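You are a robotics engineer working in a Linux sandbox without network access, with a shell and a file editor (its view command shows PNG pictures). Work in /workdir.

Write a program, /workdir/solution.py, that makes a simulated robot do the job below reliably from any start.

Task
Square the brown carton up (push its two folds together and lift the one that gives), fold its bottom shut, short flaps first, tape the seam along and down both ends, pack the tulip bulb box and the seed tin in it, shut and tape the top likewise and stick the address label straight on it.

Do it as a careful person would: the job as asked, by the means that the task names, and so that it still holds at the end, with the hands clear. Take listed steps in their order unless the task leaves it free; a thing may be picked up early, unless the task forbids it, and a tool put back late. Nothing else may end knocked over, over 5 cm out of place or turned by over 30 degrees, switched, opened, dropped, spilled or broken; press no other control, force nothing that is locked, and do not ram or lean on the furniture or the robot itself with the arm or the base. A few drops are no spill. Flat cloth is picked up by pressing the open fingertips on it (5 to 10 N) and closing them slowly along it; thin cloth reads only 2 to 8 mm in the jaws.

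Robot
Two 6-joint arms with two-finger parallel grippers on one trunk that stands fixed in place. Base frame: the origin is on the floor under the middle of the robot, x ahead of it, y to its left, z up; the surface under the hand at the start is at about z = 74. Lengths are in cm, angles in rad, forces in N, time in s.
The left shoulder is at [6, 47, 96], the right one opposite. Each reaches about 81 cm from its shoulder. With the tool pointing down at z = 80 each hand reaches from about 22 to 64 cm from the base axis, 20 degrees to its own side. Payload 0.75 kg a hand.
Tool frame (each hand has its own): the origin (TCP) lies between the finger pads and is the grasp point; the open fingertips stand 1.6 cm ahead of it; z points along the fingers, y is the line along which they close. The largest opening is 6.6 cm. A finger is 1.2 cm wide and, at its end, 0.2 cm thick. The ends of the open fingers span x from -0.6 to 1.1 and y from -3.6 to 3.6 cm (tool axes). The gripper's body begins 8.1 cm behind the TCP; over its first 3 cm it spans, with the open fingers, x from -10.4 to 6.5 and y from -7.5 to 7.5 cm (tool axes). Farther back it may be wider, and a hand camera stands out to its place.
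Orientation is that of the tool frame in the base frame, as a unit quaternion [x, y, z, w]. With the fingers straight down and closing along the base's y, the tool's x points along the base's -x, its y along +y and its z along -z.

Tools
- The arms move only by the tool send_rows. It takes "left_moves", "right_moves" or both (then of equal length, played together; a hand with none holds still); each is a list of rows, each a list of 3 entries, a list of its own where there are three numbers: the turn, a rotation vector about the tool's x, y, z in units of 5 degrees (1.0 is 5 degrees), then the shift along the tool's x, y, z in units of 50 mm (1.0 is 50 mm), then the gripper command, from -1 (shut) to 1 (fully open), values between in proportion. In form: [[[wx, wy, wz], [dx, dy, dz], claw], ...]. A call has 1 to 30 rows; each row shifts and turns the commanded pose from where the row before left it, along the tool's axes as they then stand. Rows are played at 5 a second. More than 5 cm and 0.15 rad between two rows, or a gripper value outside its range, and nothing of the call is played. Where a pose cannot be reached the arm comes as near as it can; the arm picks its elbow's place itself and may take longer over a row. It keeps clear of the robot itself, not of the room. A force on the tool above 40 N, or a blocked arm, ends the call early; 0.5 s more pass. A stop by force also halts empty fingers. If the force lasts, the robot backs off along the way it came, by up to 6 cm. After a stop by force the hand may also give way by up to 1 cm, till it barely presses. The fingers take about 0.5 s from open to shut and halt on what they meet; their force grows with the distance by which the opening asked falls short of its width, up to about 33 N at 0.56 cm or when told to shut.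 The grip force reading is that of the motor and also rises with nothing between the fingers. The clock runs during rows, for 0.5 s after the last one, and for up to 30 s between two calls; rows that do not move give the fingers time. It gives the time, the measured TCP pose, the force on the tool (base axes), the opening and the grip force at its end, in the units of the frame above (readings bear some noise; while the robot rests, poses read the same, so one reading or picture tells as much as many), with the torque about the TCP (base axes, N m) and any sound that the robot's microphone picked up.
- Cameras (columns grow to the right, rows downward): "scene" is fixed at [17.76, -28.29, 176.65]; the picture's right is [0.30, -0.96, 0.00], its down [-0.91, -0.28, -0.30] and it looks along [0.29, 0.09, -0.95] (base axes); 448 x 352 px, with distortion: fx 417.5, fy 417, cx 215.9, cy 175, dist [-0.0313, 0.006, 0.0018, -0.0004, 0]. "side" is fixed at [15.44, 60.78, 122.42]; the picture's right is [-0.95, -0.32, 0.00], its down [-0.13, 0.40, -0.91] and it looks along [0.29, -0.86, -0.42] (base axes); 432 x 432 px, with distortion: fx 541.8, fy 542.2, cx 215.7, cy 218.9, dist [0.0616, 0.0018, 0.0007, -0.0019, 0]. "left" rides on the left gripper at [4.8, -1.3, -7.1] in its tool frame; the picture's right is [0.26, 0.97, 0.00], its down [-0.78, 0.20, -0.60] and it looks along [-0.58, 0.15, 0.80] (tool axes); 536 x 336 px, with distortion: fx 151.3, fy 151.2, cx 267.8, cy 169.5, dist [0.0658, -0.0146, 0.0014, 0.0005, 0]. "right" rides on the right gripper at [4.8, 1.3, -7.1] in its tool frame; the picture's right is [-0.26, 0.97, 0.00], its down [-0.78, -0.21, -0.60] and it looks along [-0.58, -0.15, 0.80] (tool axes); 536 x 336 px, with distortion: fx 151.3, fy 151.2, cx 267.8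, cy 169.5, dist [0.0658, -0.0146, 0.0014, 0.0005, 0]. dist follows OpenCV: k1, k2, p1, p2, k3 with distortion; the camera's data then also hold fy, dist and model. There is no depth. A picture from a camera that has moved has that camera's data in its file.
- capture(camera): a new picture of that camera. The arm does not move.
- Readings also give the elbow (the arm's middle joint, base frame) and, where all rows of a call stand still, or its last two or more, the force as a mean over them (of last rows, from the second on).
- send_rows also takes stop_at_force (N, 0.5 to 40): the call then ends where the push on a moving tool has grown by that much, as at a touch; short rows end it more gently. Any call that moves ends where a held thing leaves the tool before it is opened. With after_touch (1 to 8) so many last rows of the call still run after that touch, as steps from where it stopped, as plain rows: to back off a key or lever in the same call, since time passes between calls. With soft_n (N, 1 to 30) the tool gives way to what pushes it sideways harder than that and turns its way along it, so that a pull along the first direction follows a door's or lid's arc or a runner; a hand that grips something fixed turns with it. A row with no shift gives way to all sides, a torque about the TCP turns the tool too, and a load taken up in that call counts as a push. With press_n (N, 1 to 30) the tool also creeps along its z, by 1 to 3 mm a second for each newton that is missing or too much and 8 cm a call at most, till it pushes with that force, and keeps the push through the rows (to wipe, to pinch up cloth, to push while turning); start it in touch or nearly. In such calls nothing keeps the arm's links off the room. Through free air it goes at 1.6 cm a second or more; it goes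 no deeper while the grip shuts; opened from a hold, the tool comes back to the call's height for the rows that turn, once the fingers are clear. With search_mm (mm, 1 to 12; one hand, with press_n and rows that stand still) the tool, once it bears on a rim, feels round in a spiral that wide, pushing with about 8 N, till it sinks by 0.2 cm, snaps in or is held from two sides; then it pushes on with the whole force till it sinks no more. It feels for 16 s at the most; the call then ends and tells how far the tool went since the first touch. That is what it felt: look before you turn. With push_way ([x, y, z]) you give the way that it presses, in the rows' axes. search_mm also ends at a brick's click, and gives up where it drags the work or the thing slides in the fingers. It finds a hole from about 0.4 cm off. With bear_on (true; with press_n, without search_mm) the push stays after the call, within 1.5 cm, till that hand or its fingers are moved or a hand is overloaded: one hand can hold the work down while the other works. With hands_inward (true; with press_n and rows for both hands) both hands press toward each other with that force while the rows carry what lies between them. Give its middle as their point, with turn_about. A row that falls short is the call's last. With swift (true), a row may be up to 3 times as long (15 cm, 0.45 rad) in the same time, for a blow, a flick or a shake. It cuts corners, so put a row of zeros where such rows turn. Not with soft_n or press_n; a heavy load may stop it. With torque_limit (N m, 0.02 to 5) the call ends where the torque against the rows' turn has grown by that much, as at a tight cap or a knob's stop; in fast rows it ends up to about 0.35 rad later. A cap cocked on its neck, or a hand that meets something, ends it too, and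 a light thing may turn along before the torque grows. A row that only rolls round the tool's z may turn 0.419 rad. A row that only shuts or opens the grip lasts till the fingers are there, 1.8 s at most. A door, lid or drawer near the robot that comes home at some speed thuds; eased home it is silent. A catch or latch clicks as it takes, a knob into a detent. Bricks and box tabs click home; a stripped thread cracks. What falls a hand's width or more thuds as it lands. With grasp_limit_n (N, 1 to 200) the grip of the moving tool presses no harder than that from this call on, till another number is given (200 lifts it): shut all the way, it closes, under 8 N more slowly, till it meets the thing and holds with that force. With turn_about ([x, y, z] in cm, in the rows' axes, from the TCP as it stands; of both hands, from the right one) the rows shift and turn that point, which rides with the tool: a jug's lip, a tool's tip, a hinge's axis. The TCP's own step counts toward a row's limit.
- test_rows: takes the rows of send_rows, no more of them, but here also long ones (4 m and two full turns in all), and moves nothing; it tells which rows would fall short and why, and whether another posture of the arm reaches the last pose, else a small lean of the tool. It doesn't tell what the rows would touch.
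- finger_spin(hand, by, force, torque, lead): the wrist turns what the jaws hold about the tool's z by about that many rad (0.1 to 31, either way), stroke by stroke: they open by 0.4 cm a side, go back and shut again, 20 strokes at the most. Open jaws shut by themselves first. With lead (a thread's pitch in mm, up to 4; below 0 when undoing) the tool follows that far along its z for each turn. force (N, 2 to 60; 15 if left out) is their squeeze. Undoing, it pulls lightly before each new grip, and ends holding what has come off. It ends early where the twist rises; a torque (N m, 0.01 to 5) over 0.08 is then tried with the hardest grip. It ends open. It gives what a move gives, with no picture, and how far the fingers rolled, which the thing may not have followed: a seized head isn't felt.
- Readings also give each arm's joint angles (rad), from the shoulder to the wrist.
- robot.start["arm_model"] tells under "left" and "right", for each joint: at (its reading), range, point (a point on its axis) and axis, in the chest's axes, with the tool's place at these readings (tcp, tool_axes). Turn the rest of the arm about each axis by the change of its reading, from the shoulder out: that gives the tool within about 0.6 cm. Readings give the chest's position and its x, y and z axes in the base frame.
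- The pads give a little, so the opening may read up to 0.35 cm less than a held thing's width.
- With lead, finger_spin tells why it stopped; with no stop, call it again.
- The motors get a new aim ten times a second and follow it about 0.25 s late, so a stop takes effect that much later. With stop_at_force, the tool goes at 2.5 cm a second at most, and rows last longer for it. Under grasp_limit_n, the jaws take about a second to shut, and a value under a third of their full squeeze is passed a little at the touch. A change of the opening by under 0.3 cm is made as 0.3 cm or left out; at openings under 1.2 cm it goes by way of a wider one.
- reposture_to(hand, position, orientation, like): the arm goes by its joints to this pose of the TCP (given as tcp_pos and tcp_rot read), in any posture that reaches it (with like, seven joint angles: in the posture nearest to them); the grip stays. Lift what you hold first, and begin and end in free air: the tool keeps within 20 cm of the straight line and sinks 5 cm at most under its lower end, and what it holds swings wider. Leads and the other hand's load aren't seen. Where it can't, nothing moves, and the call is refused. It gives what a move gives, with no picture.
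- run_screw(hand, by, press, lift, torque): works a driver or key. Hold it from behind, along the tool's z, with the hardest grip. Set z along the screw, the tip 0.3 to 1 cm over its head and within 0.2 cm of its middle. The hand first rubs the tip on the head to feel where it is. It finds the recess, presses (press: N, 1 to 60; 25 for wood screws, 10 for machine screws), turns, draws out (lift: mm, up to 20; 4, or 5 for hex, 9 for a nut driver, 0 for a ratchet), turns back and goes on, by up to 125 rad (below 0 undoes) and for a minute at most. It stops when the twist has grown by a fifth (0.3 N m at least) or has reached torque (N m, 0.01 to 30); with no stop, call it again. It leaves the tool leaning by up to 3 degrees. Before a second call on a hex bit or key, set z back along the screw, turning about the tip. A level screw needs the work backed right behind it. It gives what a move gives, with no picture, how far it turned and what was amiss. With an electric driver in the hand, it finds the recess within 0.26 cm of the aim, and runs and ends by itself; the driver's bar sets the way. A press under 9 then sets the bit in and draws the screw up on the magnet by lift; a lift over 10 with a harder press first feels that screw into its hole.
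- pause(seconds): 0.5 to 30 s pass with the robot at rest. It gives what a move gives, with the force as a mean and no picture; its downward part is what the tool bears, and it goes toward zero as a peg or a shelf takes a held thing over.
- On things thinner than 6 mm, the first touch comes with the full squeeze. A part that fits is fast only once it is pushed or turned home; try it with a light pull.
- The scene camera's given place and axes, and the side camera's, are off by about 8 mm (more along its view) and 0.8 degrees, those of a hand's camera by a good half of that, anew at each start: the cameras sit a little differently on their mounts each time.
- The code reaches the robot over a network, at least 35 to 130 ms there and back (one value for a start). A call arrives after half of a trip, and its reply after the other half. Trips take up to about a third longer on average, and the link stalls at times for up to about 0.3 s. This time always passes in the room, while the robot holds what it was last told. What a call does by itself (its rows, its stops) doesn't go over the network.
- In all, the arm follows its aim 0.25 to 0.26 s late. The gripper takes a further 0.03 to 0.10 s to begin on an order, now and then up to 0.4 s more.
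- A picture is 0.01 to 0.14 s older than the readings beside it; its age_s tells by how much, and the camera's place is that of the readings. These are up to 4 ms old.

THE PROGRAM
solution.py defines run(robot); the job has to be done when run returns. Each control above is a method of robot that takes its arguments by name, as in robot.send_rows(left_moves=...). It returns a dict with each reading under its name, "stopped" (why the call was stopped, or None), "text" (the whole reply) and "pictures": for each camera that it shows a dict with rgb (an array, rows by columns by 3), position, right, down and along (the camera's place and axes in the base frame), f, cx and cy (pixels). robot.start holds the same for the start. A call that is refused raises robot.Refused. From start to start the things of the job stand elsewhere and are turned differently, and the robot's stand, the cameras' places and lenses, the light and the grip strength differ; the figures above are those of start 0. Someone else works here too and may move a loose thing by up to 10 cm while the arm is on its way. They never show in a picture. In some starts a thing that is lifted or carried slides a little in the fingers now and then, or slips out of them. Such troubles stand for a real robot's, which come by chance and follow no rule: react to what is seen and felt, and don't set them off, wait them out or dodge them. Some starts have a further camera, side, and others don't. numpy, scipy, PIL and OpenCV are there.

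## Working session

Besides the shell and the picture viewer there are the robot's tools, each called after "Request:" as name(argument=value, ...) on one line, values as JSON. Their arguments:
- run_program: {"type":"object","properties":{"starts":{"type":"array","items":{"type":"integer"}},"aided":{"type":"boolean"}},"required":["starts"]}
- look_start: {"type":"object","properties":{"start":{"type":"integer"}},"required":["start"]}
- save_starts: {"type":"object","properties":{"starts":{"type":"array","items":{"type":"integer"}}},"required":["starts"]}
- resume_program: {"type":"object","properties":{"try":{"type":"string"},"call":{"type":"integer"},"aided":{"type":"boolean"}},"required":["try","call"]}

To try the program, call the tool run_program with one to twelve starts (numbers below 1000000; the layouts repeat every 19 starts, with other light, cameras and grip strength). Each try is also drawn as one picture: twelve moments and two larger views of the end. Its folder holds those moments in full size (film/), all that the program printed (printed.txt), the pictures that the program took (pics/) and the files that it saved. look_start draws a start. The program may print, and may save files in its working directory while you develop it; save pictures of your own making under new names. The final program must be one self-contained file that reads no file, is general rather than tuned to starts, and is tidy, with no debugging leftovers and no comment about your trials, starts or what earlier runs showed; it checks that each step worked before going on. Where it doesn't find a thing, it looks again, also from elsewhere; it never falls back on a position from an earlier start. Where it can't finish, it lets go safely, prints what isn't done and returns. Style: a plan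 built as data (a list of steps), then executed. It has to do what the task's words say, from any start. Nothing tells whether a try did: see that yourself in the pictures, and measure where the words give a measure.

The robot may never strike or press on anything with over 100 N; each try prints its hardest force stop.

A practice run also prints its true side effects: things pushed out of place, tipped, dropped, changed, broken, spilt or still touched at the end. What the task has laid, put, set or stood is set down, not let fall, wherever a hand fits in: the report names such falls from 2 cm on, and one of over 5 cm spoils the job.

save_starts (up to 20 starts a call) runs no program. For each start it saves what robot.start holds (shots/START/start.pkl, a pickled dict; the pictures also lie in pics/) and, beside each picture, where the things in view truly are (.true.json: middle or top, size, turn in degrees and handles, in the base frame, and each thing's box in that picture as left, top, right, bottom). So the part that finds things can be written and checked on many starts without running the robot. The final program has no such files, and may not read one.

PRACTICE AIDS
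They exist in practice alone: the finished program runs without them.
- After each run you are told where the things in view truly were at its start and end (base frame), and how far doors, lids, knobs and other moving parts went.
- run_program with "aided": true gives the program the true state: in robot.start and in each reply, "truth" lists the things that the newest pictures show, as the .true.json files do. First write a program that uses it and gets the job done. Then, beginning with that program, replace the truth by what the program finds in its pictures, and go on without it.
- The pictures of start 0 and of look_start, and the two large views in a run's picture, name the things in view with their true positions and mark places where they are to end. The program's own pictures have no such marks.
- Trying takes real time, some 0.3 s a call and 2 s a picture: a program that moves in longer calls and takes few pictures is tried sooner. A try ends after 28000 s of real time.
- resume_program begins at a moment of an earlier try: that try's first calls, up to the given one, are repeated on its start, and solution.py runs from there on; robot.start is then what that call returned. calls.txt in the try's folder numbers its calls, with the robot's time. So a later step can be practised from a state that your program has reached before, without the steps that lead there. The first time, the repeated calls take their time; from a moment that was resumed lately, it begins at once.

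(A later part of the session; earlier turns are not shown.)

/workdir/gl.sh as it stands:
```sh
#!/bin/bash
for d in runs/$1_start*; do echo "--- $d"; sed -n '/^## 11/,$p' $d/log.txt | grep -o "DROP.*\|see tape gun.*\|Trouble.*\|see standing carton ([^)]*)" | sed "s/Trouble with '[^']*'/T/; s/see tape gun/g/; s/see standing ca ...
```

```bash
cd /workdir && cat src/65_tape.py
```

```text
# ---------------------------------------------------------------- taping

def lifting_way(job, dip):
    """The way onto the gun's handle, up, round to where the gun points outward, and to the carton's right end."""
    gun, home, hanging = job.gun, job.places["gun"], held_pose(*HELD)
    facing, outward = gun.yaw + job.gun_roll, azimuth(home.p - SHOULDER["right"])
    ahead = np.clip(STAND_FRONT + 12 - gun.at(-6)[0], 0, 4)  # near the stand, the nose is not dragged back

    def way(lean, up, off, long_way):
        by = wrap(outward + off - facing)
        by -= long_way * np.copysign(360, by)
        lifting = [Pose(gun.at(1 + s, 0, 1 + z), aim(facing, pitch)) for s, z, pitch in ((0, 20, 90 - lean), (0, 0, 90 - lean), (2 + ahead, 14, 85 - lean))]
        turning = [Pose(gun.moved(6 + ahead).toward(home.moved(7), share).at(z=up), aim(facing + share * by, pitch))
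                   for share, pitch in np.linspace((0, 70 - abs(lean) / 2), (1, 70 + job.gun_roll / 9), 7)]
        return [*lifting, *turning, Pose(home.at(10, 0, 33), aim(outward + off, 15)),
                *[with_gun(hanging, job.box, *stage) for stage in ((22, 4, -15, -6), (18, 3, -10, -6))]]

    def clear(way):
        noses = [pose.p + far * (cos(job.gun_roll) * cos(dip) * np.cross(pose.R[:, 1], Z) - sin(dip) * Z)
                 for pose, far in product(way[4:-3], (14, NOSE))]
        return min(job.clearance(hand_points(way[:3]), gun) + 1, job.clearance(vec(*noses), gun) - 3)

    return best_way(job.rig.right, (way(*how) for how in product((0, 25, -25), (31, 26), (45, 60, 30), (0, 1))), clear=clear)


def topple_gun(job):
    """Tip a gun that stands on edge over; the fingertips rise with the side of its roll, or they would only slide it."""
    rig, gun = job.rig, job.gun
    foot = gun.moved(12.6 * cos(job.gun_dip + 11), 0, TABLE - gun.p[2])

    def dislike(side):
        points = foot.world(sheet((-15, 11), (4 * side, 13 * side), 3))
        return norm(points.mean(0) - job.places["gun"].at(9)) / 5 - min(job.clearance(points, gun), job.inland(points).min() + 3, 3)

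    def way(side, slew, pitch):
        return [foot.tool(0, side * t, z, side * 90 + slew, pitch) for t, z in ((-7, 20), (-6, 6), (0, 10), (5, 10.2), (3, 20))]

    ways = (way(side, *how) for side in sorted((1, -1), key=dislike) for how in product((0, 45, -45, 90, -90), (65, 88)))
    path = best_way(rig.right, ways, clear=lambda way: job.clearance(hand_points(way, 0), gun) + 1)
    rig.right.grip = -1
    rig.fly(right=path)
    rig.move(right=path[1])
    rig.settle("right", within=0.3)
    rig.move(right=path[2:], step=1)
    rig.park("right")
    job.find_gun()
    expect(job.gun_roll != 90, "the tape gun stands on edge")


def drag_gun(job):
    """Press on a fallen gun's roll and draw it to where there is room to lift it, unless it has that."""
    rig, gun = job.rig, job.gun.moved(z=GUN_LEVEL - job.gun.p[2])
    ends = vec(gun.p, gun.at(*GUN_CENTRE * (1, cos(job.gun_roll), 1)))

    def dislike(by):
        handle, roll = ends + by
        reach = norm((handle - SHOULDER["right"])[:2])
        return 2 * norm(by) + shortfall(job.clearance(handle, gun) - 13, job.clearance(roll, gun) - 11, 2 * (job.inland(roll) - 8),
                                        reach - 25, 47 - reach, (6 - norm(roll - job.places["gun"].at(10))) / 2)

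    def way(az, pitch):
        return [tip(ends[1] + share * by + z * Z, aim(az, pitch)) for share, z in ((0, 18), (0, 5), (0, 1), (1, 3), (1, 18))]

    by = min(cuboid(range(-24, 25, 3), range(-39, 22, 3), 0), key=dislike)
    if norm(by) > 3.5:
        path = best_way(rig.right, (way(az, pitch) for pitch in (88, 74, 62) for az in (0, -45, 45, -90, 90, -135, 135)),
                        clear=lambda way: job.clearance(hand_points(way, 0), gun) - 1)
        rig.right.grip = -1
        rig.fly(right=path)
        rig.move(right=path[1], step=2)
        expect(rig.touch("right", path[2], 7), "the fingers missed the tape gun")
        rig.press(right=-8 * Z)
        rig.move(right=shifted(rig.right.target, by + unit(by)), step=1)
        rig.move(right=path[-1], push={"right": 0 * Z})
        rig.park("right")
        job.find_gun()


def free_gun(job):
    """Get a gun that has fallen or been moved to lie flat and in the open."""
    if job.gun_roll == 90:
        topple_gun(job)
    if not job.gun_at_home:
        drag_gun(job)


def take_gun(job):
    """Pinch the handle from above, lift it so that the gun swings down in the pinch, and show it to the cameras."""
    rig, path = job.rig, lifting_way(job, 52)
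    rig.right.grip = 1
    rig.fly(right=path)
    rig.move(right=shifted(path[1], 3 * Z))
    rig.settle("right")
    rig.move(right=path[1], step=1)
    rig.jaws(rows=5, limit=200, right=-1)
    expect(1.8 < rig.right.width < 2.8, "the fingers missed the tape gun's handle")
    rig.move(right=path[2:-3], step=2.5, push={"right": GUN_WEIGHT * Z})
    rig.right.push = 0 * Z
    job.hold_gun(held_pose(*HELD))
    dip = deg(np.arccos(min(PAD_GRIP * rig.right.squeeze / (GUN_WEIGHT * GUN_CENTRE[0]), 0.75)))
    pitch = dip - HELD[0]
    for _ in range(3):
        rig.move(right=[Pose(path[-3].p, aim(azimuth(path[-3].R[:, 2]), pitch)), *path[-2:]], step=2.5, hold=2)
        job.find_gun_in_hand()
        pitch -= 0.5 * (HELD[0] - job.slant)
        if job.slant > HELD[0] - 3:
            break
        rig.move(right=path[-2], step=2.5)


def gun_over(box, s, z, lean, t=0):
    """The gun's pose with the roller's middle at a point over the seam; it leans back by lean."""
    R = box.R @ turn(Y, -lean) @ np.column_stack([-Z, -X, Y])
    return Pose(box.at(s, t, z) - R @ ROLLER, R)


def with_gun(held, box, *stage):
    gun = gun_over(box, *stage)
    R = gun.R @ held.R.T
    return Pose(gun.p - R @ held.p, R)


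class Strip:
    """Lays one strip: up the left end, along the seam, down the right end. Each 2 cm that stick are heard to rip."""

    WALL, TOP = LONG + CARD / 2 + ROLLER_RADIUS, CARD / 2 + ROLLER_RADIUS
    APPROACH = (20, 6, -20, -6), (8, 6, -15, -8), (-12, 5, -8, -8), (-15.5, 3, -5, -6)
    ASIDE = -1.4, 1.4, -3, 3

    def __init__(self, job):
        self.job, self.rig, self.box = job, job.rig, job.box
        self.stage, self.width = (-15, -5, 0), job.rig.right.width
        self.line = self.side = 0.0  # where the seam has been felt to be, and how far the arm has to aim off it

    def hand(self, *stage):
        return with_gun(self.job.held, self.box, *stage)

    @property
    def roller(self):
        pose = self.rig.right.pose
        return self.box.local(pose.p + pose.R @ self.rig.right.lever)

    @property
    def lag(self):
        """How far the roller has given way, told by how far the handle has forced the jaws apart."""
        return np.interp(self.rig.right.width - self.width, (0.01, 0.04, 0.8), (0.6, 1.7, 7.5))

    def roll(self, s, z, lean, along=0, down=0, step=0.7, **options):
        """Move the roller, keeping it over the seam and pushing with these forces; give the number of rips."""
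        stages = np.linspace(self.stage, (s, z, lean), int(abs(lean - self.stage[2]) / 6) + 2)[1:]
        self.stage, self.rig.heard = stages[-1], ""
        self.rig.move(right=[self.hand(*stage, self.line + self.side) for stage in stages], step=step,
                      push={"right": self.box.way(along, 0, -down)}, **options)
        self.side = np.clip(self.side + 0.5 * (self.line - self.roller[1]), -1.2, 1.2)
        self.job.trace("roller")
        return self.rig.heard.count("rip")

    def stick(self, stage, onward, off, along=0, down=0):
        """Roll on to a stage; where nothing rips, roll a little onward, then lift off and feel for the seam to either side."""
        if self.roll(*stage, along, down):
            return
        stage, middle = vec(*stage) + (*onward, 0), self.line
        for by in (*self.ASIDE, None):
            if self.roll(*stage, 1.3 * along, 1.3 * down, hold=1):
                return
            expect(by and "snap" not in self.rig.heard, "the tape does not stick")
            if self.roll(*stage + (*off, 0)):
                self.roll(*stage, along, down)
                return
            self.line = middle + by
            self.roll(*stage + (*off, 0))

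    def start(self):
        arm = self.rig.right
        self.rig.move(step=2.5, right=[self.hand(*stage) for stage in (*self.APPROACH, (-15.5, -2, 0, -2), self.stage)])
        for self.line in (0, *self.ASIDE):
            self.roll(-14, -5, -2, step=1.5)
            self.rig.settle("right", within=0.2)
            self.roll(-self.WALL - 0.5, -5, -2)
            bite, rips, free = 2.2, 0, arm.moment  # the gun gives way in the pinch
            for z in (-5, -4.5, -3.9):
                rips += self.roll(bite - self.WALL, z, 1, 5, hold=int(not rips))
                force = abs((arm.moment - free) @ arm.pose.R[:, 2]) / arm.lever[0]
                bite += np.clip(0.5 * (5 - force), 0, 0.8) * (not rips)
            rips = rips or self.roll(-self.WALL - 1, -3.9, -2)
            if rips:
                break
        expect(rips, "the tape did not stick to the left end")
        if rips < 2:
            self.stick((bite - self.WALL, -3, 1), (0, 0.5), (-3.2, 0), 5)
        self.roll(bite - self.WALL, -1.2, 1, 5)
        self.roll(0.8 - self.WALL, -0.3, -2, 2)
        for s in (0.6 - self.WALL, -9):
            self.roll(s, self.TOP + 0.6, -4)

    def run_along(self):
        """The left hand makes way only once the tape has taken on both flaps."""
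        force = 9
        self.roll(-9.4, self.TOP - 0.2, -4, 0, force, hold=1)
        expect(self.roller[2] > self.TOP - 1.2, "the roller is not on the carton")
        for s in np.linspace(-7.1, 6.7, 6):
            self.stick((s, self.TOP - 0.2, -6), (0.6, 0), (0, 1.2), 1, force)
            expect(self.lag < 3, "the roller has stuck")
            force = np.clip(force + 0.5 * (6 - self.rig.right.force[2]), 5, 16)
            if self.job.holding == across_seam:
                self.job.holding = beside_seam
                shift_hold(self.rig, "left", [round_gun(self.box), beside_seam(self.box)], 20, grip=-1)
        self.roll(9.4, self.TOP - 0.2, -6, 1, force)
        self.roll(10, self.TOP + 0.3, -8)
        self.roll(self.WALL + 1.5, self.TOP + 1, -70, step=2.5)

    def finish(self):
        z = self.lag - 1.3
        self.roll(self.WALL + 1.7, z, -90, step=2)
        self.stick((self.WALL, z, -90), (-0.4, -0.5), (1.8, 0), -6)
        for z in np.arange(self.stage[1] - 0.6, -6, -0.6):
            ripped = self.roll(self.stage[0], z, -90, -7)
            if self.roller[2] - self.lag < (-3.1 if ripped else -5):
                break
        for lean in (-50, -40, -32, -24, -16):
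            give = self.lag - 0.6
            self.roll(self.WALL - 0.5 * give * cos(lean), -4.3 - give * sin(lean), lean, -4, step=2)
            if "snap" in self.rig.heard:
                break
        self.rig.move(right=[self.hand(self.WALL + 6, -3, lean), self.hand(*self.APPROACH[0])], step=1.5, push={"right": 0 * Z})
        expect("snap" in self.rig.heard, "the blade did not cut the tape")

    def withdraw(self):
        """Take the gun off the carton from wherever it is."""
        stages = [stage for stage in self.APPROACH[::-1] if stage[0] > min(self.roller[0], 20) - 7]
        self.rig.move(right=[self.hand(*stage) for stage in stages], step=2, push={"right": 0 * Z})


def return_gun(job):
    """Stand the gun on its nose and lower the handle till it lies as it lay."""
    rig, gun = job.rig, job.places["gun"]
    reach = (NOSE - job.held.R[:, 0] @ (PINCH * Z - job.held.p)) * X

    def hand(dip, pitch, az, up=0):
        pinch = gun.at(NOSE) + (up + 0.8 * sin(dip)) * Z - aim(gun.yaw + az, dip - 90) @ reach
        R = aim(gun.yaw + az, pitch)
        return Pose(pinch - PINCH * R[:, 2], R)

    def way(pitch, az):
        return [*[hand(66, 66 - job.slant, az, up) for up in (8, 2)],
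                *[hand(dip, np.interp(dip, (0, 66), (pitch, 66 - job.slant)), np.interp(dip, (0, 30), (0.3 * az, az)))
                  for dip in range(66, -1, -11)]]

    Strip(job).withdraw()
    path = best_way(rig.right, (way(pitch, az) for az in (0, 15, 30) for pitch in (70, 52, 90)), onward=True)
    rig.move(right=path[:2], step=2.5)
    rig.settle("right", within=0.3)
    job.trace("gun")
    rig.right.bear()
    rig.move(right=path[2:], step=1.5)
    job.trace("gun")
    rig.jaws(rows=4, right=0.6)
    job.held = None
    rig.move(right=shifted(rig.right.target, 14 * Z))
    rig.park("right")
```

```bash
cd /workdir && cat src/85_steps.py && ./gl.sh 129
```

```text
# ---------------------------------------------------------------- the steps and their checks

def calibrate(job):
    job.rig.park()
    views = job.eyes.survey("left") + job.eyes.survey("right")
    expect(len(views) > 5, "the hand cameras did not make out the table")
    misfit = job.eyes.calibrate(views)
    job.trace("misfit", misfit)
    for hand in HANDS:
        expect(sum(view[0] == hand and m < 60 for view, m in zip(views, misfit)) > 3, f"the {hand} views disagree")


def take_stock(job):
    job.find_label()
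    job.find_table()
    job.find_gun()
    job.find_lying_carton()
    for item in (TULIPS, TIN):
        job.find_item(item)
    job.places = {"gun": job.gun, "flat": lying_place(job),
                  "bottom": standing_place(job, ON_FLAPS, standing_needs(ON_FLAPS), 67.5, 12),
                  "packing": standing_place(job, ON_BOTTOM, standing_needs(ON_BOTTOM)[:1], 59, 24),
                  "top": standing_place(job, ON_BOTTOM, standing_needs(ON_BOTTOM), 66.5, 12)}
    job.trace("places")


def clear_way(job, item):
    room = working_room(job)
    if item_strain(job, item, job.find_item(item), room) > 0.1:
        move_item(job, item, waiting_place(job, item, room))
        expect(item_strain(job, item, job.find_item(item), room) < 1, f"the {item.name} is still in the way")


def place_carton(job):
    def off():
        return max(norm(job.flat.at(s) - goal.at(s)) for s in (0, FLAT))

    def good():
        return off() < 1.5 or off() < 4 and lying_strain(job, job.flat) < lying_strain(job, goal) + 1 + 2 * job.attempt

    goal = job.places["flat"]
    job.find_lying_carton()
    if not good():
        slide_carton(job, goal)
        job.find_lying_carton()
        expect(good(), "the flat carton did not come along")


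def open_carton(job):
    job.find_lying_carton()
    if job.angle < 12:
        place_carton(job)
        crack_carton(job, 24 + 3 * min(job.attempt, 3), (0.32, 0.38, 0.26, 0.45)[job.attempt % 4])
        job.find_lying_carton()
    expect(job.angle >= 12, "the fold did not give")


def square_carton(job):
    job.find_lying_carton()
    overbend_carton(job, best_shift(job, job.flat, lying_needs()[-1], pinch_needs(85))[1])
    job.find_lying_carton()
    expect(72 < job.angle < 105, "the carton is not square")


def raise_carton(job):
    job.find_lying_carton()
    goal, top = job.places["bottom"], top_wall(job.flat, job.angle)

    def dislike(way):
        leeway = job.rig.right.posture(to_near_flap(top, *way) + standing_up(top, goal, *way))[0]
        return needs[way].strain(job, job.flat) + way[0] / 10 + abs(way[1]) / 50 + shortfall(20 * (leeway - 0.1))

    needs = pinch_needs(job.angle)
    way = sorted(needs, key=dislike)[job.attempt]
    job.trace("pinch", way, dislike(way))
    stand_carton(job, goal, *way)
    job.find_box(job.box, OPEN)


def bring_carton(job, stage, within=2):
    """Shift the carton till it stands at its place for a stage, or nearly."""
    goal = job.places[stage]
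    for attempt in range(5):
        job.find_box(job.box, job.flaps)
        (along, aside, _), turned = job.box.local(goal.p), abs(goal.yaw - job.box.yaw)
        if max(np.hypot(along, aside), turned / 3, abs(job.shear) / 2 * (job.flaps == OPEN)) < within + max(attempt - 2, 0):
            return
        expect(attempt < 4, "the carton did not come along")
        cramped = job.clearance(hand_points(squeezing((job.box, 0, 2))["left"]), job.box) < -0.3
        if job.flaps != SHUT and (stage == "bottom" or cramped):
            tow_carton(job, goal)
        elif job.flaps != SHUT and max(abs(along), turned / 3) < min(abs(aside), 3):
            tow_carton(job, job.box.moved(t=aside))
        else:
            shift_carton(job, goal)


def fold_short_flaps(job, stage):
    job.flaps = OPEN
    bring_carton(job, stage, 3)
    yaw = job.box.yaw
    crease_short_flaps(job)
    job.rig.park()
    job.find_box(job.box, CREASED)
    expect(abs(job.box.yaw - yaw) < 20, "the carton gave way")


def fold_first_long_flap(job, stage):
    bring_carton(job, stage, 3.5)
    if job.flaps == AJAR:
        catch_far_flap(job)
    else:
        pin_short_flaps(job)
        job.trace("box")
        fold_far_flap(job)
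    job.trace("box")


def fold_second_long_flap(job):
    holding, job.holding, job.flaps = job.holding, None, AJAR
    if holding != across_seam:
        fold_near_flap(job, 0 if holding else 6)
        job.trace("box")
        hand_over_flaps(job)
        job.rig.park("right")
    job.find_box(job.box, SHUT, lookouts=())
    job.holding = across_seam


def fetch_gun(job):
    job.find_box(job.box, SHUT, lookouts=())
    job.find_gun()
    free_gun(job)
    take_gun(job)


def tape_seam(job):
    rig, strip = job.rig, Strip(job)
    strip.start()
    strip.run_along()
    strip.finish()
    rig.move(left=[shifted(rig.left.target, by) for by in (3 * Z, job.box.way(-10, 8, 14))], push={"left": 0 * Z})
    job.holding = None
    rig.park("left")


def put_gun_back(job):
    if not job.held:
        job.find_box(job.box, SHUT)
        job.find_gun()
        free_gun(job)
    if not job.held and not job.gun_at_home:
        job.rig.left.grip = 1
        job.rig.fly(left=shifted(across_seam(job.box), 3 * Z))
        take_gun(job)
        job.rig.park("left")
    if job.held:
        return_gun(job)
        job.find_gun()
    expect(job.gun_at_home, "the tape gun is out of place")
    job.find_box(job.box, SHUT)


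def turn_carton(job):
    bring_carton(job, "bottom", 3.5 - 2.5 * job.attempt)
    turn_over(job)
    job.find_box(job.box, OPEN)


def pack_item(job, item):
    def contents():
        return job.cover("card", job.box.moved(z=-3), LONG - 0.5, WIDE - 0.5)[1]

    def inside():
        job.find_box(job.box, OPEN)
        return (contents() > job.filled + item.length * item.width / 2.2
                or box_block(job.box).distance(job.find_item(item).p, level=True) < 0)

    if not inside():
        room = job.box.world(sheet(both_ways(LONG), both_ways(WIDE), -5))
        if item_strain(job, item, job.items[item], room) > 3:
            move_item(job, item, waiting_place(job, item, room))
            job.find_item(item)
        pack(job, item)
        expect(inside(), f"the {item.name} is not in the carton")
    job.filled = contents()


def clear_feeder(job):
    job.find_label()
    job.places["labelling"] = labelling_place(job)
    job.trace("az", job.box.local(job.places["labelling"].p), job.places["labelling"].yaw - job.box.yaw)
    bring_carton(job, "labelling", 1.8)


def fetch_label(job):
    job.find_label()
    grips = label_grips(job)
    grip = min(grips, key=lambda grip: label_strain(job, job.box, *grip))
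    job.trace("az", grip[:2], label_strain(job, job.box, *grip), grip[3], job.rig.left.posture(to_label(job.label, *grip[:2]) + to_carton(job.box, grip[0]))[0])
    take_label(job, *grip[:2])
    ahead = Place(tip_of(job.rig.left.pose), job.box.yaw).moved(4, 0, -2)
    expect(job.cover("metal", ahead, 3, 4)[0] > 8, "the label is not in the fingers")


def label_carton(job):
    stick_label(job)
    job.find_box(job.box, SHUT)
    label, _ = job.find("label", lambda picture: locate([picture], label_shape, job.box.moved(t=LABEL_SIDE)), 0.5)
    expect(abs(label.yaw - job.box.yaw) < 10, "the label is not straight")


# back: how many steps to repeat before a new try; vital: whether the later steps depend on this one
Step = namedtuple("Step", "what action details tries back vital", defaults=((), 1, 0, True))

PLAN = [
    Step("calibrate the arms", calibrate, tries=2),
    Step("find the things", take_stock, tries=2),
    Step("stand the tulip bulb box out of the way", clear_way, (TULIPS,), 4),
    Step("stand the seed tin out of the way", clear_way, (TIN,), 4),
    Step("slide the flat carton to where there is room", place_carton, tries=4),
    Step("push the folds together and lift one", open_carton, tries=8),
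    Step("square the carton up", square_carton, tries=3),
    Step("stand the carton bottom up", raise_carton, tries=3),
    Step("fold the bottom's short flaps", fold_short_flaps, ("bottom",), 2),
    Step("fold the bottom's far long flap", fold_first_long_flap, ("bottom",), 4),
    Step("fold the bottom's near long flap", fold_second_long_flap, tries=3, back=1),
    Step("take the tape gun", fetch_gun, tries=6),
    Step("tape the bottom", tape_seam, tries=3, back=2),
    Step("put the tape gun back", put_gun_back, tries=6),
    Step("turn the carton over", turn_carton, tries=2),
    Step("pack the tulip bulb box", pack_item, (TULIPS,), 5),
    Step("pack the seed tin", pack_item, (TIN,), 5),
    Step("slide the carton to where both arms reach it", bring_carton, ("top",), 2),
    Step("fold the top's short flaps", fold_short_flaps, ("top",), 2),
    Step("fold the top's far long flap", fold_first_long_flap, ("top",), 4),
    Step("fold the top's near long flap", fold_second_long_flap, tries=3, back=1),
    Step("take the tape gun again", fetch_gun, tries=6),
    Step("tape the top", tape_seam, tries=3, back=2),
    Step("put the tape gun back again", put_gun_back, tries=4, vital=False),
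    Step("make room at the label feeder", clear_feeder, tries=2),
    Step("peel the label off the feeder", fetch_label, tries=3),
    Step("stick the label on", label_carton),
]


def back_off(rig, arm):
    """Take the load off the fingers, whether they squeeze or spread, and draw them back."""
    if arm.grip < grip_for(arm.width - 0.15):
        rig.jaws(**{arm.hand: 1})
    elif grip_for(arm.width) < arm.grip < 1:
        rig.jaws(**{arm.hand: grip_for(arm.width / 2)})
    back = shifted(arm.target, 2 * Z - 5 * arm.target.R[:, 2])
    if not arm.parked and arm.leeway(arm.goal, [arm.target, back]) > 0:
        rig.move(**{arm.hand: back}, step=1.5)


def let_go(job, hands):
    """Stop pushing, lay the gun down and take the hands clear; tell whether that worked."""
    rig = job.rig
    for _ in range(3):
        try:
            if job.held and rig.right.width > 1.5:
                return_gun(job)
            job.held = None
            rig.right.bear()
            rig.play({hand: [rig.arms[hand].q] * 3 for hand in hands}, push=dict.fromkeys(hands, 0 * Z))
            for hand in hands:
                back_off(rig, rig.arms[hand])
            rig.park(*hands)
            return True
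        except (Trouble, rig.robot.Refused) as trouble:
            print(f"Trouble with letting go: {trouble}")
    return False


def carry_out(job, plan, done=0):
    """Work through the plan; give the steps that are not done."""
    failures, skipped = [0] * len(plan), []
    while done < len(plan):
        step, job.attempt = plan[done], failures[done]
        job.trace("step", done)
        try:
            step.action(job, *step.details)
            done += 1
        except (Trouble, ValueError, job.rig.robot.Refused) as trouble:
            print(f"Trouble with '{step.what}': {trouble}")
            failures[done] += 1
            spent = failures[done] == step.tries
            if not let_go(job, HANDS[bool(job.holding):]) or spent and step.vital:
                let_go(job, HANDS)
                break
            skipped += [step] * spent
            done += 1 if spent else -step.back
    return skipped + plan[done:]


def run(robot):
    undone = carry_out(Job(robot), PLAN)
    if undone:
        print("Not done:", "; ".join(step.what for step in undone))
    else:
        print("The carton is packed, taped and labelled.")
--- runs/129_start152
 | box (38,-12,-57) | g (41,-61,-5) [-0. 0.] 0.73
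D 11 [39, -60, 76] -14 0 [74, 79] | g (41,-60,-12) [ 0. -0.] 0.72
D 11 [39, -56, 76] -33 0 [74, 79] | g (40,-56,-32) [-1.5 -0.6] 0.78
D 11 [39, -56, 76] -34 0 [74, 79] | box (38,-11,-56) | g (26,-53,-59) [-2.1 -0.5] 0.77
D 11 [38, -37, 76] -70 176 [72, 80] | g (39,-37,-70) [176 -1.4] 0.67
D 13 [53, -33, 76] -64 174 [72, 81] | box (39,-11,-56) | g (54,-32,-65) [176 -3.3] 0.62 | g (56,-32,-70) [176 -0.9] 0.63 | g (41,-61,-4) [ 0. -0.] 0.73
--- runs/129_start155
 | box (38,-12,-60) | g (37,-55,18) [-0. 0.] 0.81
D 11 [35, -55, 76] 17 0 [74, 79] | box (38,-12,-59) | g (31,-36,-20) [180 -0.1] 0.65 | g (32,-36,-22) [180 0.8] 0.62
D 11 [30, -36, 76] -20 179 [73, 79] | g (23,-37,-3) [-86 -22] 0.78 | g (23,-34,18) [-87 -22] 0.78 err [0.1 0.1] 1
T: the tape gun stands on edge | box (38,-11,-59) | g (23,-34,18) [-87 -22] 0.80 err [0. 0.] 1 | g (22,-18,-35) [-84. -23] 0.36 err [ 0.9 -0.6] 6
T: the tape gun is not to be seen | box (38,-11,-57) | g (22,-18,-34) [-84 -22] 0.36 err [ 0.9 -0.6] 7
T: the tape gun is not to be seen | g (23,-18,-34) [95 -6.7] 0.36 err [ 1.1 -0.4] 7
T: the tape gun is not to be seen | g (22,-18,-35) [-84 -23] 0.37 err [ 1. -0.7] 6
T: the tape gun is not to be seen | g (22,-18,-35) [-83 -22] 0.36 err [ 0.9 -0.6] 6
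T: the tape gun is not to be seen | g (22,-18,-35) [-84 -22] 0.37 err [ 0.9 -0.6] 6
T: the tape gun is not to be seen
--- runs/129_start159
 | box (35,-11,-60) | g (28,-53,20) [-0. -0.] 0.78
D 11 [27, -55, 76] 15 0 [74, 79] | g (29,-55,17) [-0. -0.] 0.79
D 11 [27, -55, 76] 15 0 [74, 79] | g (24,-46,17) [-90 -18] 0.78 | g (26,-57,-7) [-3.2 0.8] 0.70
D 11 [24, -49, 76] -54 0 [74, 79] | g (25,-49,-53) [-3.8 -0.3] 0.84
D 11 [47, -31, 76] -48 176 [72, 80] | g (48,-31,-49) [176 -2.9] 0.63
D 13 [33, -28, 76] -32 176 [72, 80] | g (35,-26,-34) [174 -2.1] 0.65
T: stopped in row 1 (right hand): 40 N  | box (36,-10,-62) | g (36,-25,-33) [177 -0.8] 0.67
T: stopped in row 20 (right hand): the held thing left the tool | box (41,-1.1,-41) | g (26,-5.9,-35) [176 -2.9] 0.43 | g (26,-5.8,-35) [176 -3.5] 0.41
T: stopped in row 6 (right hand): 40 N  | box (40,-0.8,-44) | g (26,-5.5,-38) [176 -3.4] 0.45 | g (26,-5.3,-39) [175 -4. ] 0.41
T: stopped in row 3 (right hand): 40 N  | box (39,0.1,-53) | g (28,-4.1,-50) [176 -4.6] 0.47 | g (28,-4.0,-51) [176 -4.7] 0.46
T: stopped in row 5 (right hand): 62 N  | box (40,0.5,-52) | g (28,-4.1,-50) [176 -4.8] 0.46 | g (28,-4.0,-50) [176 -4.6] 0.46
T: stopped in row 5 (right hand): 54 N  | box (40,1.1,-52) | g (28,-4.0,-50) [176 -4.5] 0.44
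T: stopped in row 6 (right hand): 40 N  | box (40,2.0,-60) | g (28,-4.0,-50) [176 -4.7] 0.46
T: stopped in row 6 (right hand): 41 N 
--- runs/129_start160
 | box (36,-11,-59) | g (29,-56,-1) [-0. -0.] 0.70
D 11 [28, -56, 76] -1.0 0 [74, 79] | g (18,-45,-10) [-89 -23] 0.68 | g (18,-41,11) [-89 -23] 0.67
T: the tape gun stands on edge | g (18,-41,11) [-89 -23] 0.68 | g (18,-42,1) [-89 -23] 0.69
T: the tape gun stands on edge | box (36,-11,-58) | g (18,-42,1) [-89 -23] 0.65 | g (20,-43,-27) [-92 -21] 0.46
T: the tape gun stands on edge | g (20,-43,-27) [-93 -21] 0.50 | g (19,-43,9) [-89 -23] 0.64
T: the tape gun stands on edge | box (36,-11,-59) | g (19,-43,9) [-89 -23] 0.66 | g (19,-45,-17) [-93 -21] 0.54
T: the tape gun stands on edge | box (36,-11,-58) | g (19,-45,-17) [-94 -21] 0.54 | g (19,-44,-3) [-89 -23] 0.70
T: the tape gun stands on edge | box (36,-11,-59) | g (19,-44,-3) [-89 -22] 0.68 | g (20,-46,-28) [-96 -21] 0.50
T: the tape gun stands on edge | g (20,-46,-27) [-96 -23. ] 0.49 | g (19,-45,6) [-89 -23] 0.63
T: the tape gun stands on edge
--- runs/129_start162
 | box (37,-12,-59) | g (31,-53,12) [-0. -0.] 0.80
D 11 [28, -54, 76] -6.0 0 [74, 79] | box (37,-12,-58) | g (29,-55,-3) [-0. -0.] 0.82
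D 11 [30, -52, 76] -17 0 [74, 79] | g (31,-52,-15) [-0. -0.] 0.81
D 11 [32, -50, 76] -29 0 [74, 79] | box (38,-12,-58) | g (33,-50,-28) [-0. -0.] 0.83 | g (33,-51,-27) [-0. -0.] 0.80
D 11 [24, -43, 76] -66 0 [74, 79] | g (24,-44,-65) [-0.1 -0.3] 0.87
D 13 [38, -28, 76] -36 174 [72, 81] | box (37,-12,-58) | g (39,-28,-34) [177 -0.8] 0.58 | g (38,-28,-30) [177 -0.6] 0.63 | g (32,-52,10) [-0. -0.] 0.80 err [ 1. -0.3] 2
--- runs/129_start165
 | box (30,-14,-71) | g (26,-62,9) [-0. -0.] 0.81
D 11 [21, -56, 83] -2.0 90 [72, 89] | g (22,-56,-4) [-85 14] 0.53 | g (21,-60,-27) [-16 19] 0.61
D 11 [21, -60, 83] -29 19 [72, 88] | g (22,-43,-97) [ 2.2 -0. ] 0.84
T: the fingers missed the tape gun | g (22,-43,-97) [ 3.2 -0.6] 0.83
T: the fingers missed the tape gun | g (22,-43,-97) [ 2.8 -0.5] 0.83
T: the fingers missed the tape gun | g (22,-43,-97) [ 2.9 -1.4] 0.84
T: the right hand fell short | g (22,-43,-97) [ 2.5 -0.4] 0.84
T: the right hand fell short | box (30,-15,-71) | g (22,-43,-97) [ 2.9 -0.7] 0.84
T: the fingers missed the tape gun | box (30,-14,-71) | g (22,-43,-97) [ 2.2 -0.5] 0.82
T: the fingers missed the tape gun
--- runs/129_start166
 | box (37,-11,-58) | g (36,-72,36) [ 0. -0.] 0.70
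D 11 [34, -73, 76] 34 0 [74, 79] | box (37,-11,-59) | g (25,-56,-7) [-89 -10] 0.66 | g (25,-56,-25) [-88 -22] 0.74
T: the tape gun stands on edge | g (25,-56,-25) [-88 -22] 0.72 | g (27,-52,-9) [-89 -21] 0.82
T: the tape gun stands on edge | g (27,-52,-9) [-89 -21] 0.82 | g (25,-61,-27) [-1.5 -0.1] 0.74
D 11 [22, -63, 76] -29 0 [74, 79] | g (24,-64,-26) [-0.2 -0.3] 0.70
D 11 [24, -61, 76] -44 0 [74, 79] | g (25,-61,-43) [-1.7 2. ] 0.74 | g (26,-61,-42) [-1.4 2.1] 0.74
D 11 [23, -61, 76] -46 0 [74, 79] | g (25,-62,-45) [-1.3 1.7] 0.76
D 13 [33, -35, 76] -30 176 [72, 80] | g (34,-35,-31) [175 -1.1] 0.61 err [1.4 0.2] -1
T: stopped in row 4 (right hand): the held thing left the tool | g (34,-34,-31) [175 -0.9] 0.59 err [1.3 0.2] -0 | g (35,-73,37) [ 0. -0.] 0.65 err [1.9 0.4] 2
--- runs/129_start169
 | box (37,-12,-59) | g (29,-56,11) [-0. -0.] 0.73
D 11 [29, -56, 76] 11 0 [74, 79] | g (22,-38,-30) [-89 -18] 0.83 | g (25,-35,-11) [-89 -19] 0.82
T: the tape gun stands on edge | box (37,-12,-58) | g (25,-35,-11) [-89 -19] 0.84 | g (24,-44,-40) [-3.2 0.5] 0.85 | g (24,-43,-40) [-1. 1.6] 0.84
D 11 [23, -43, 76] -43 0 [74, 79] | box (37,-12,-59) | g (22,-35,-74) [0.2 1.1] 0.86
T: the right hand fell short | box (37,-12,-58) | g (22,-35,-75) [-0.3 -1.8] 0.87
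T: the right hand fell short | g (22,-35,-75) [0.1 1.1] 0.87
T: the right hand fell short | g (22,-35,-75) [-0.3 -1.6] 0.86
T: the right hand fell short | g (22,-35,-75) [-0.3 -1.5] 0.85
T: the right hand fell short | g (22,-35,-75) [0.3 0.8] 0.86
T: the right hand fell short
```

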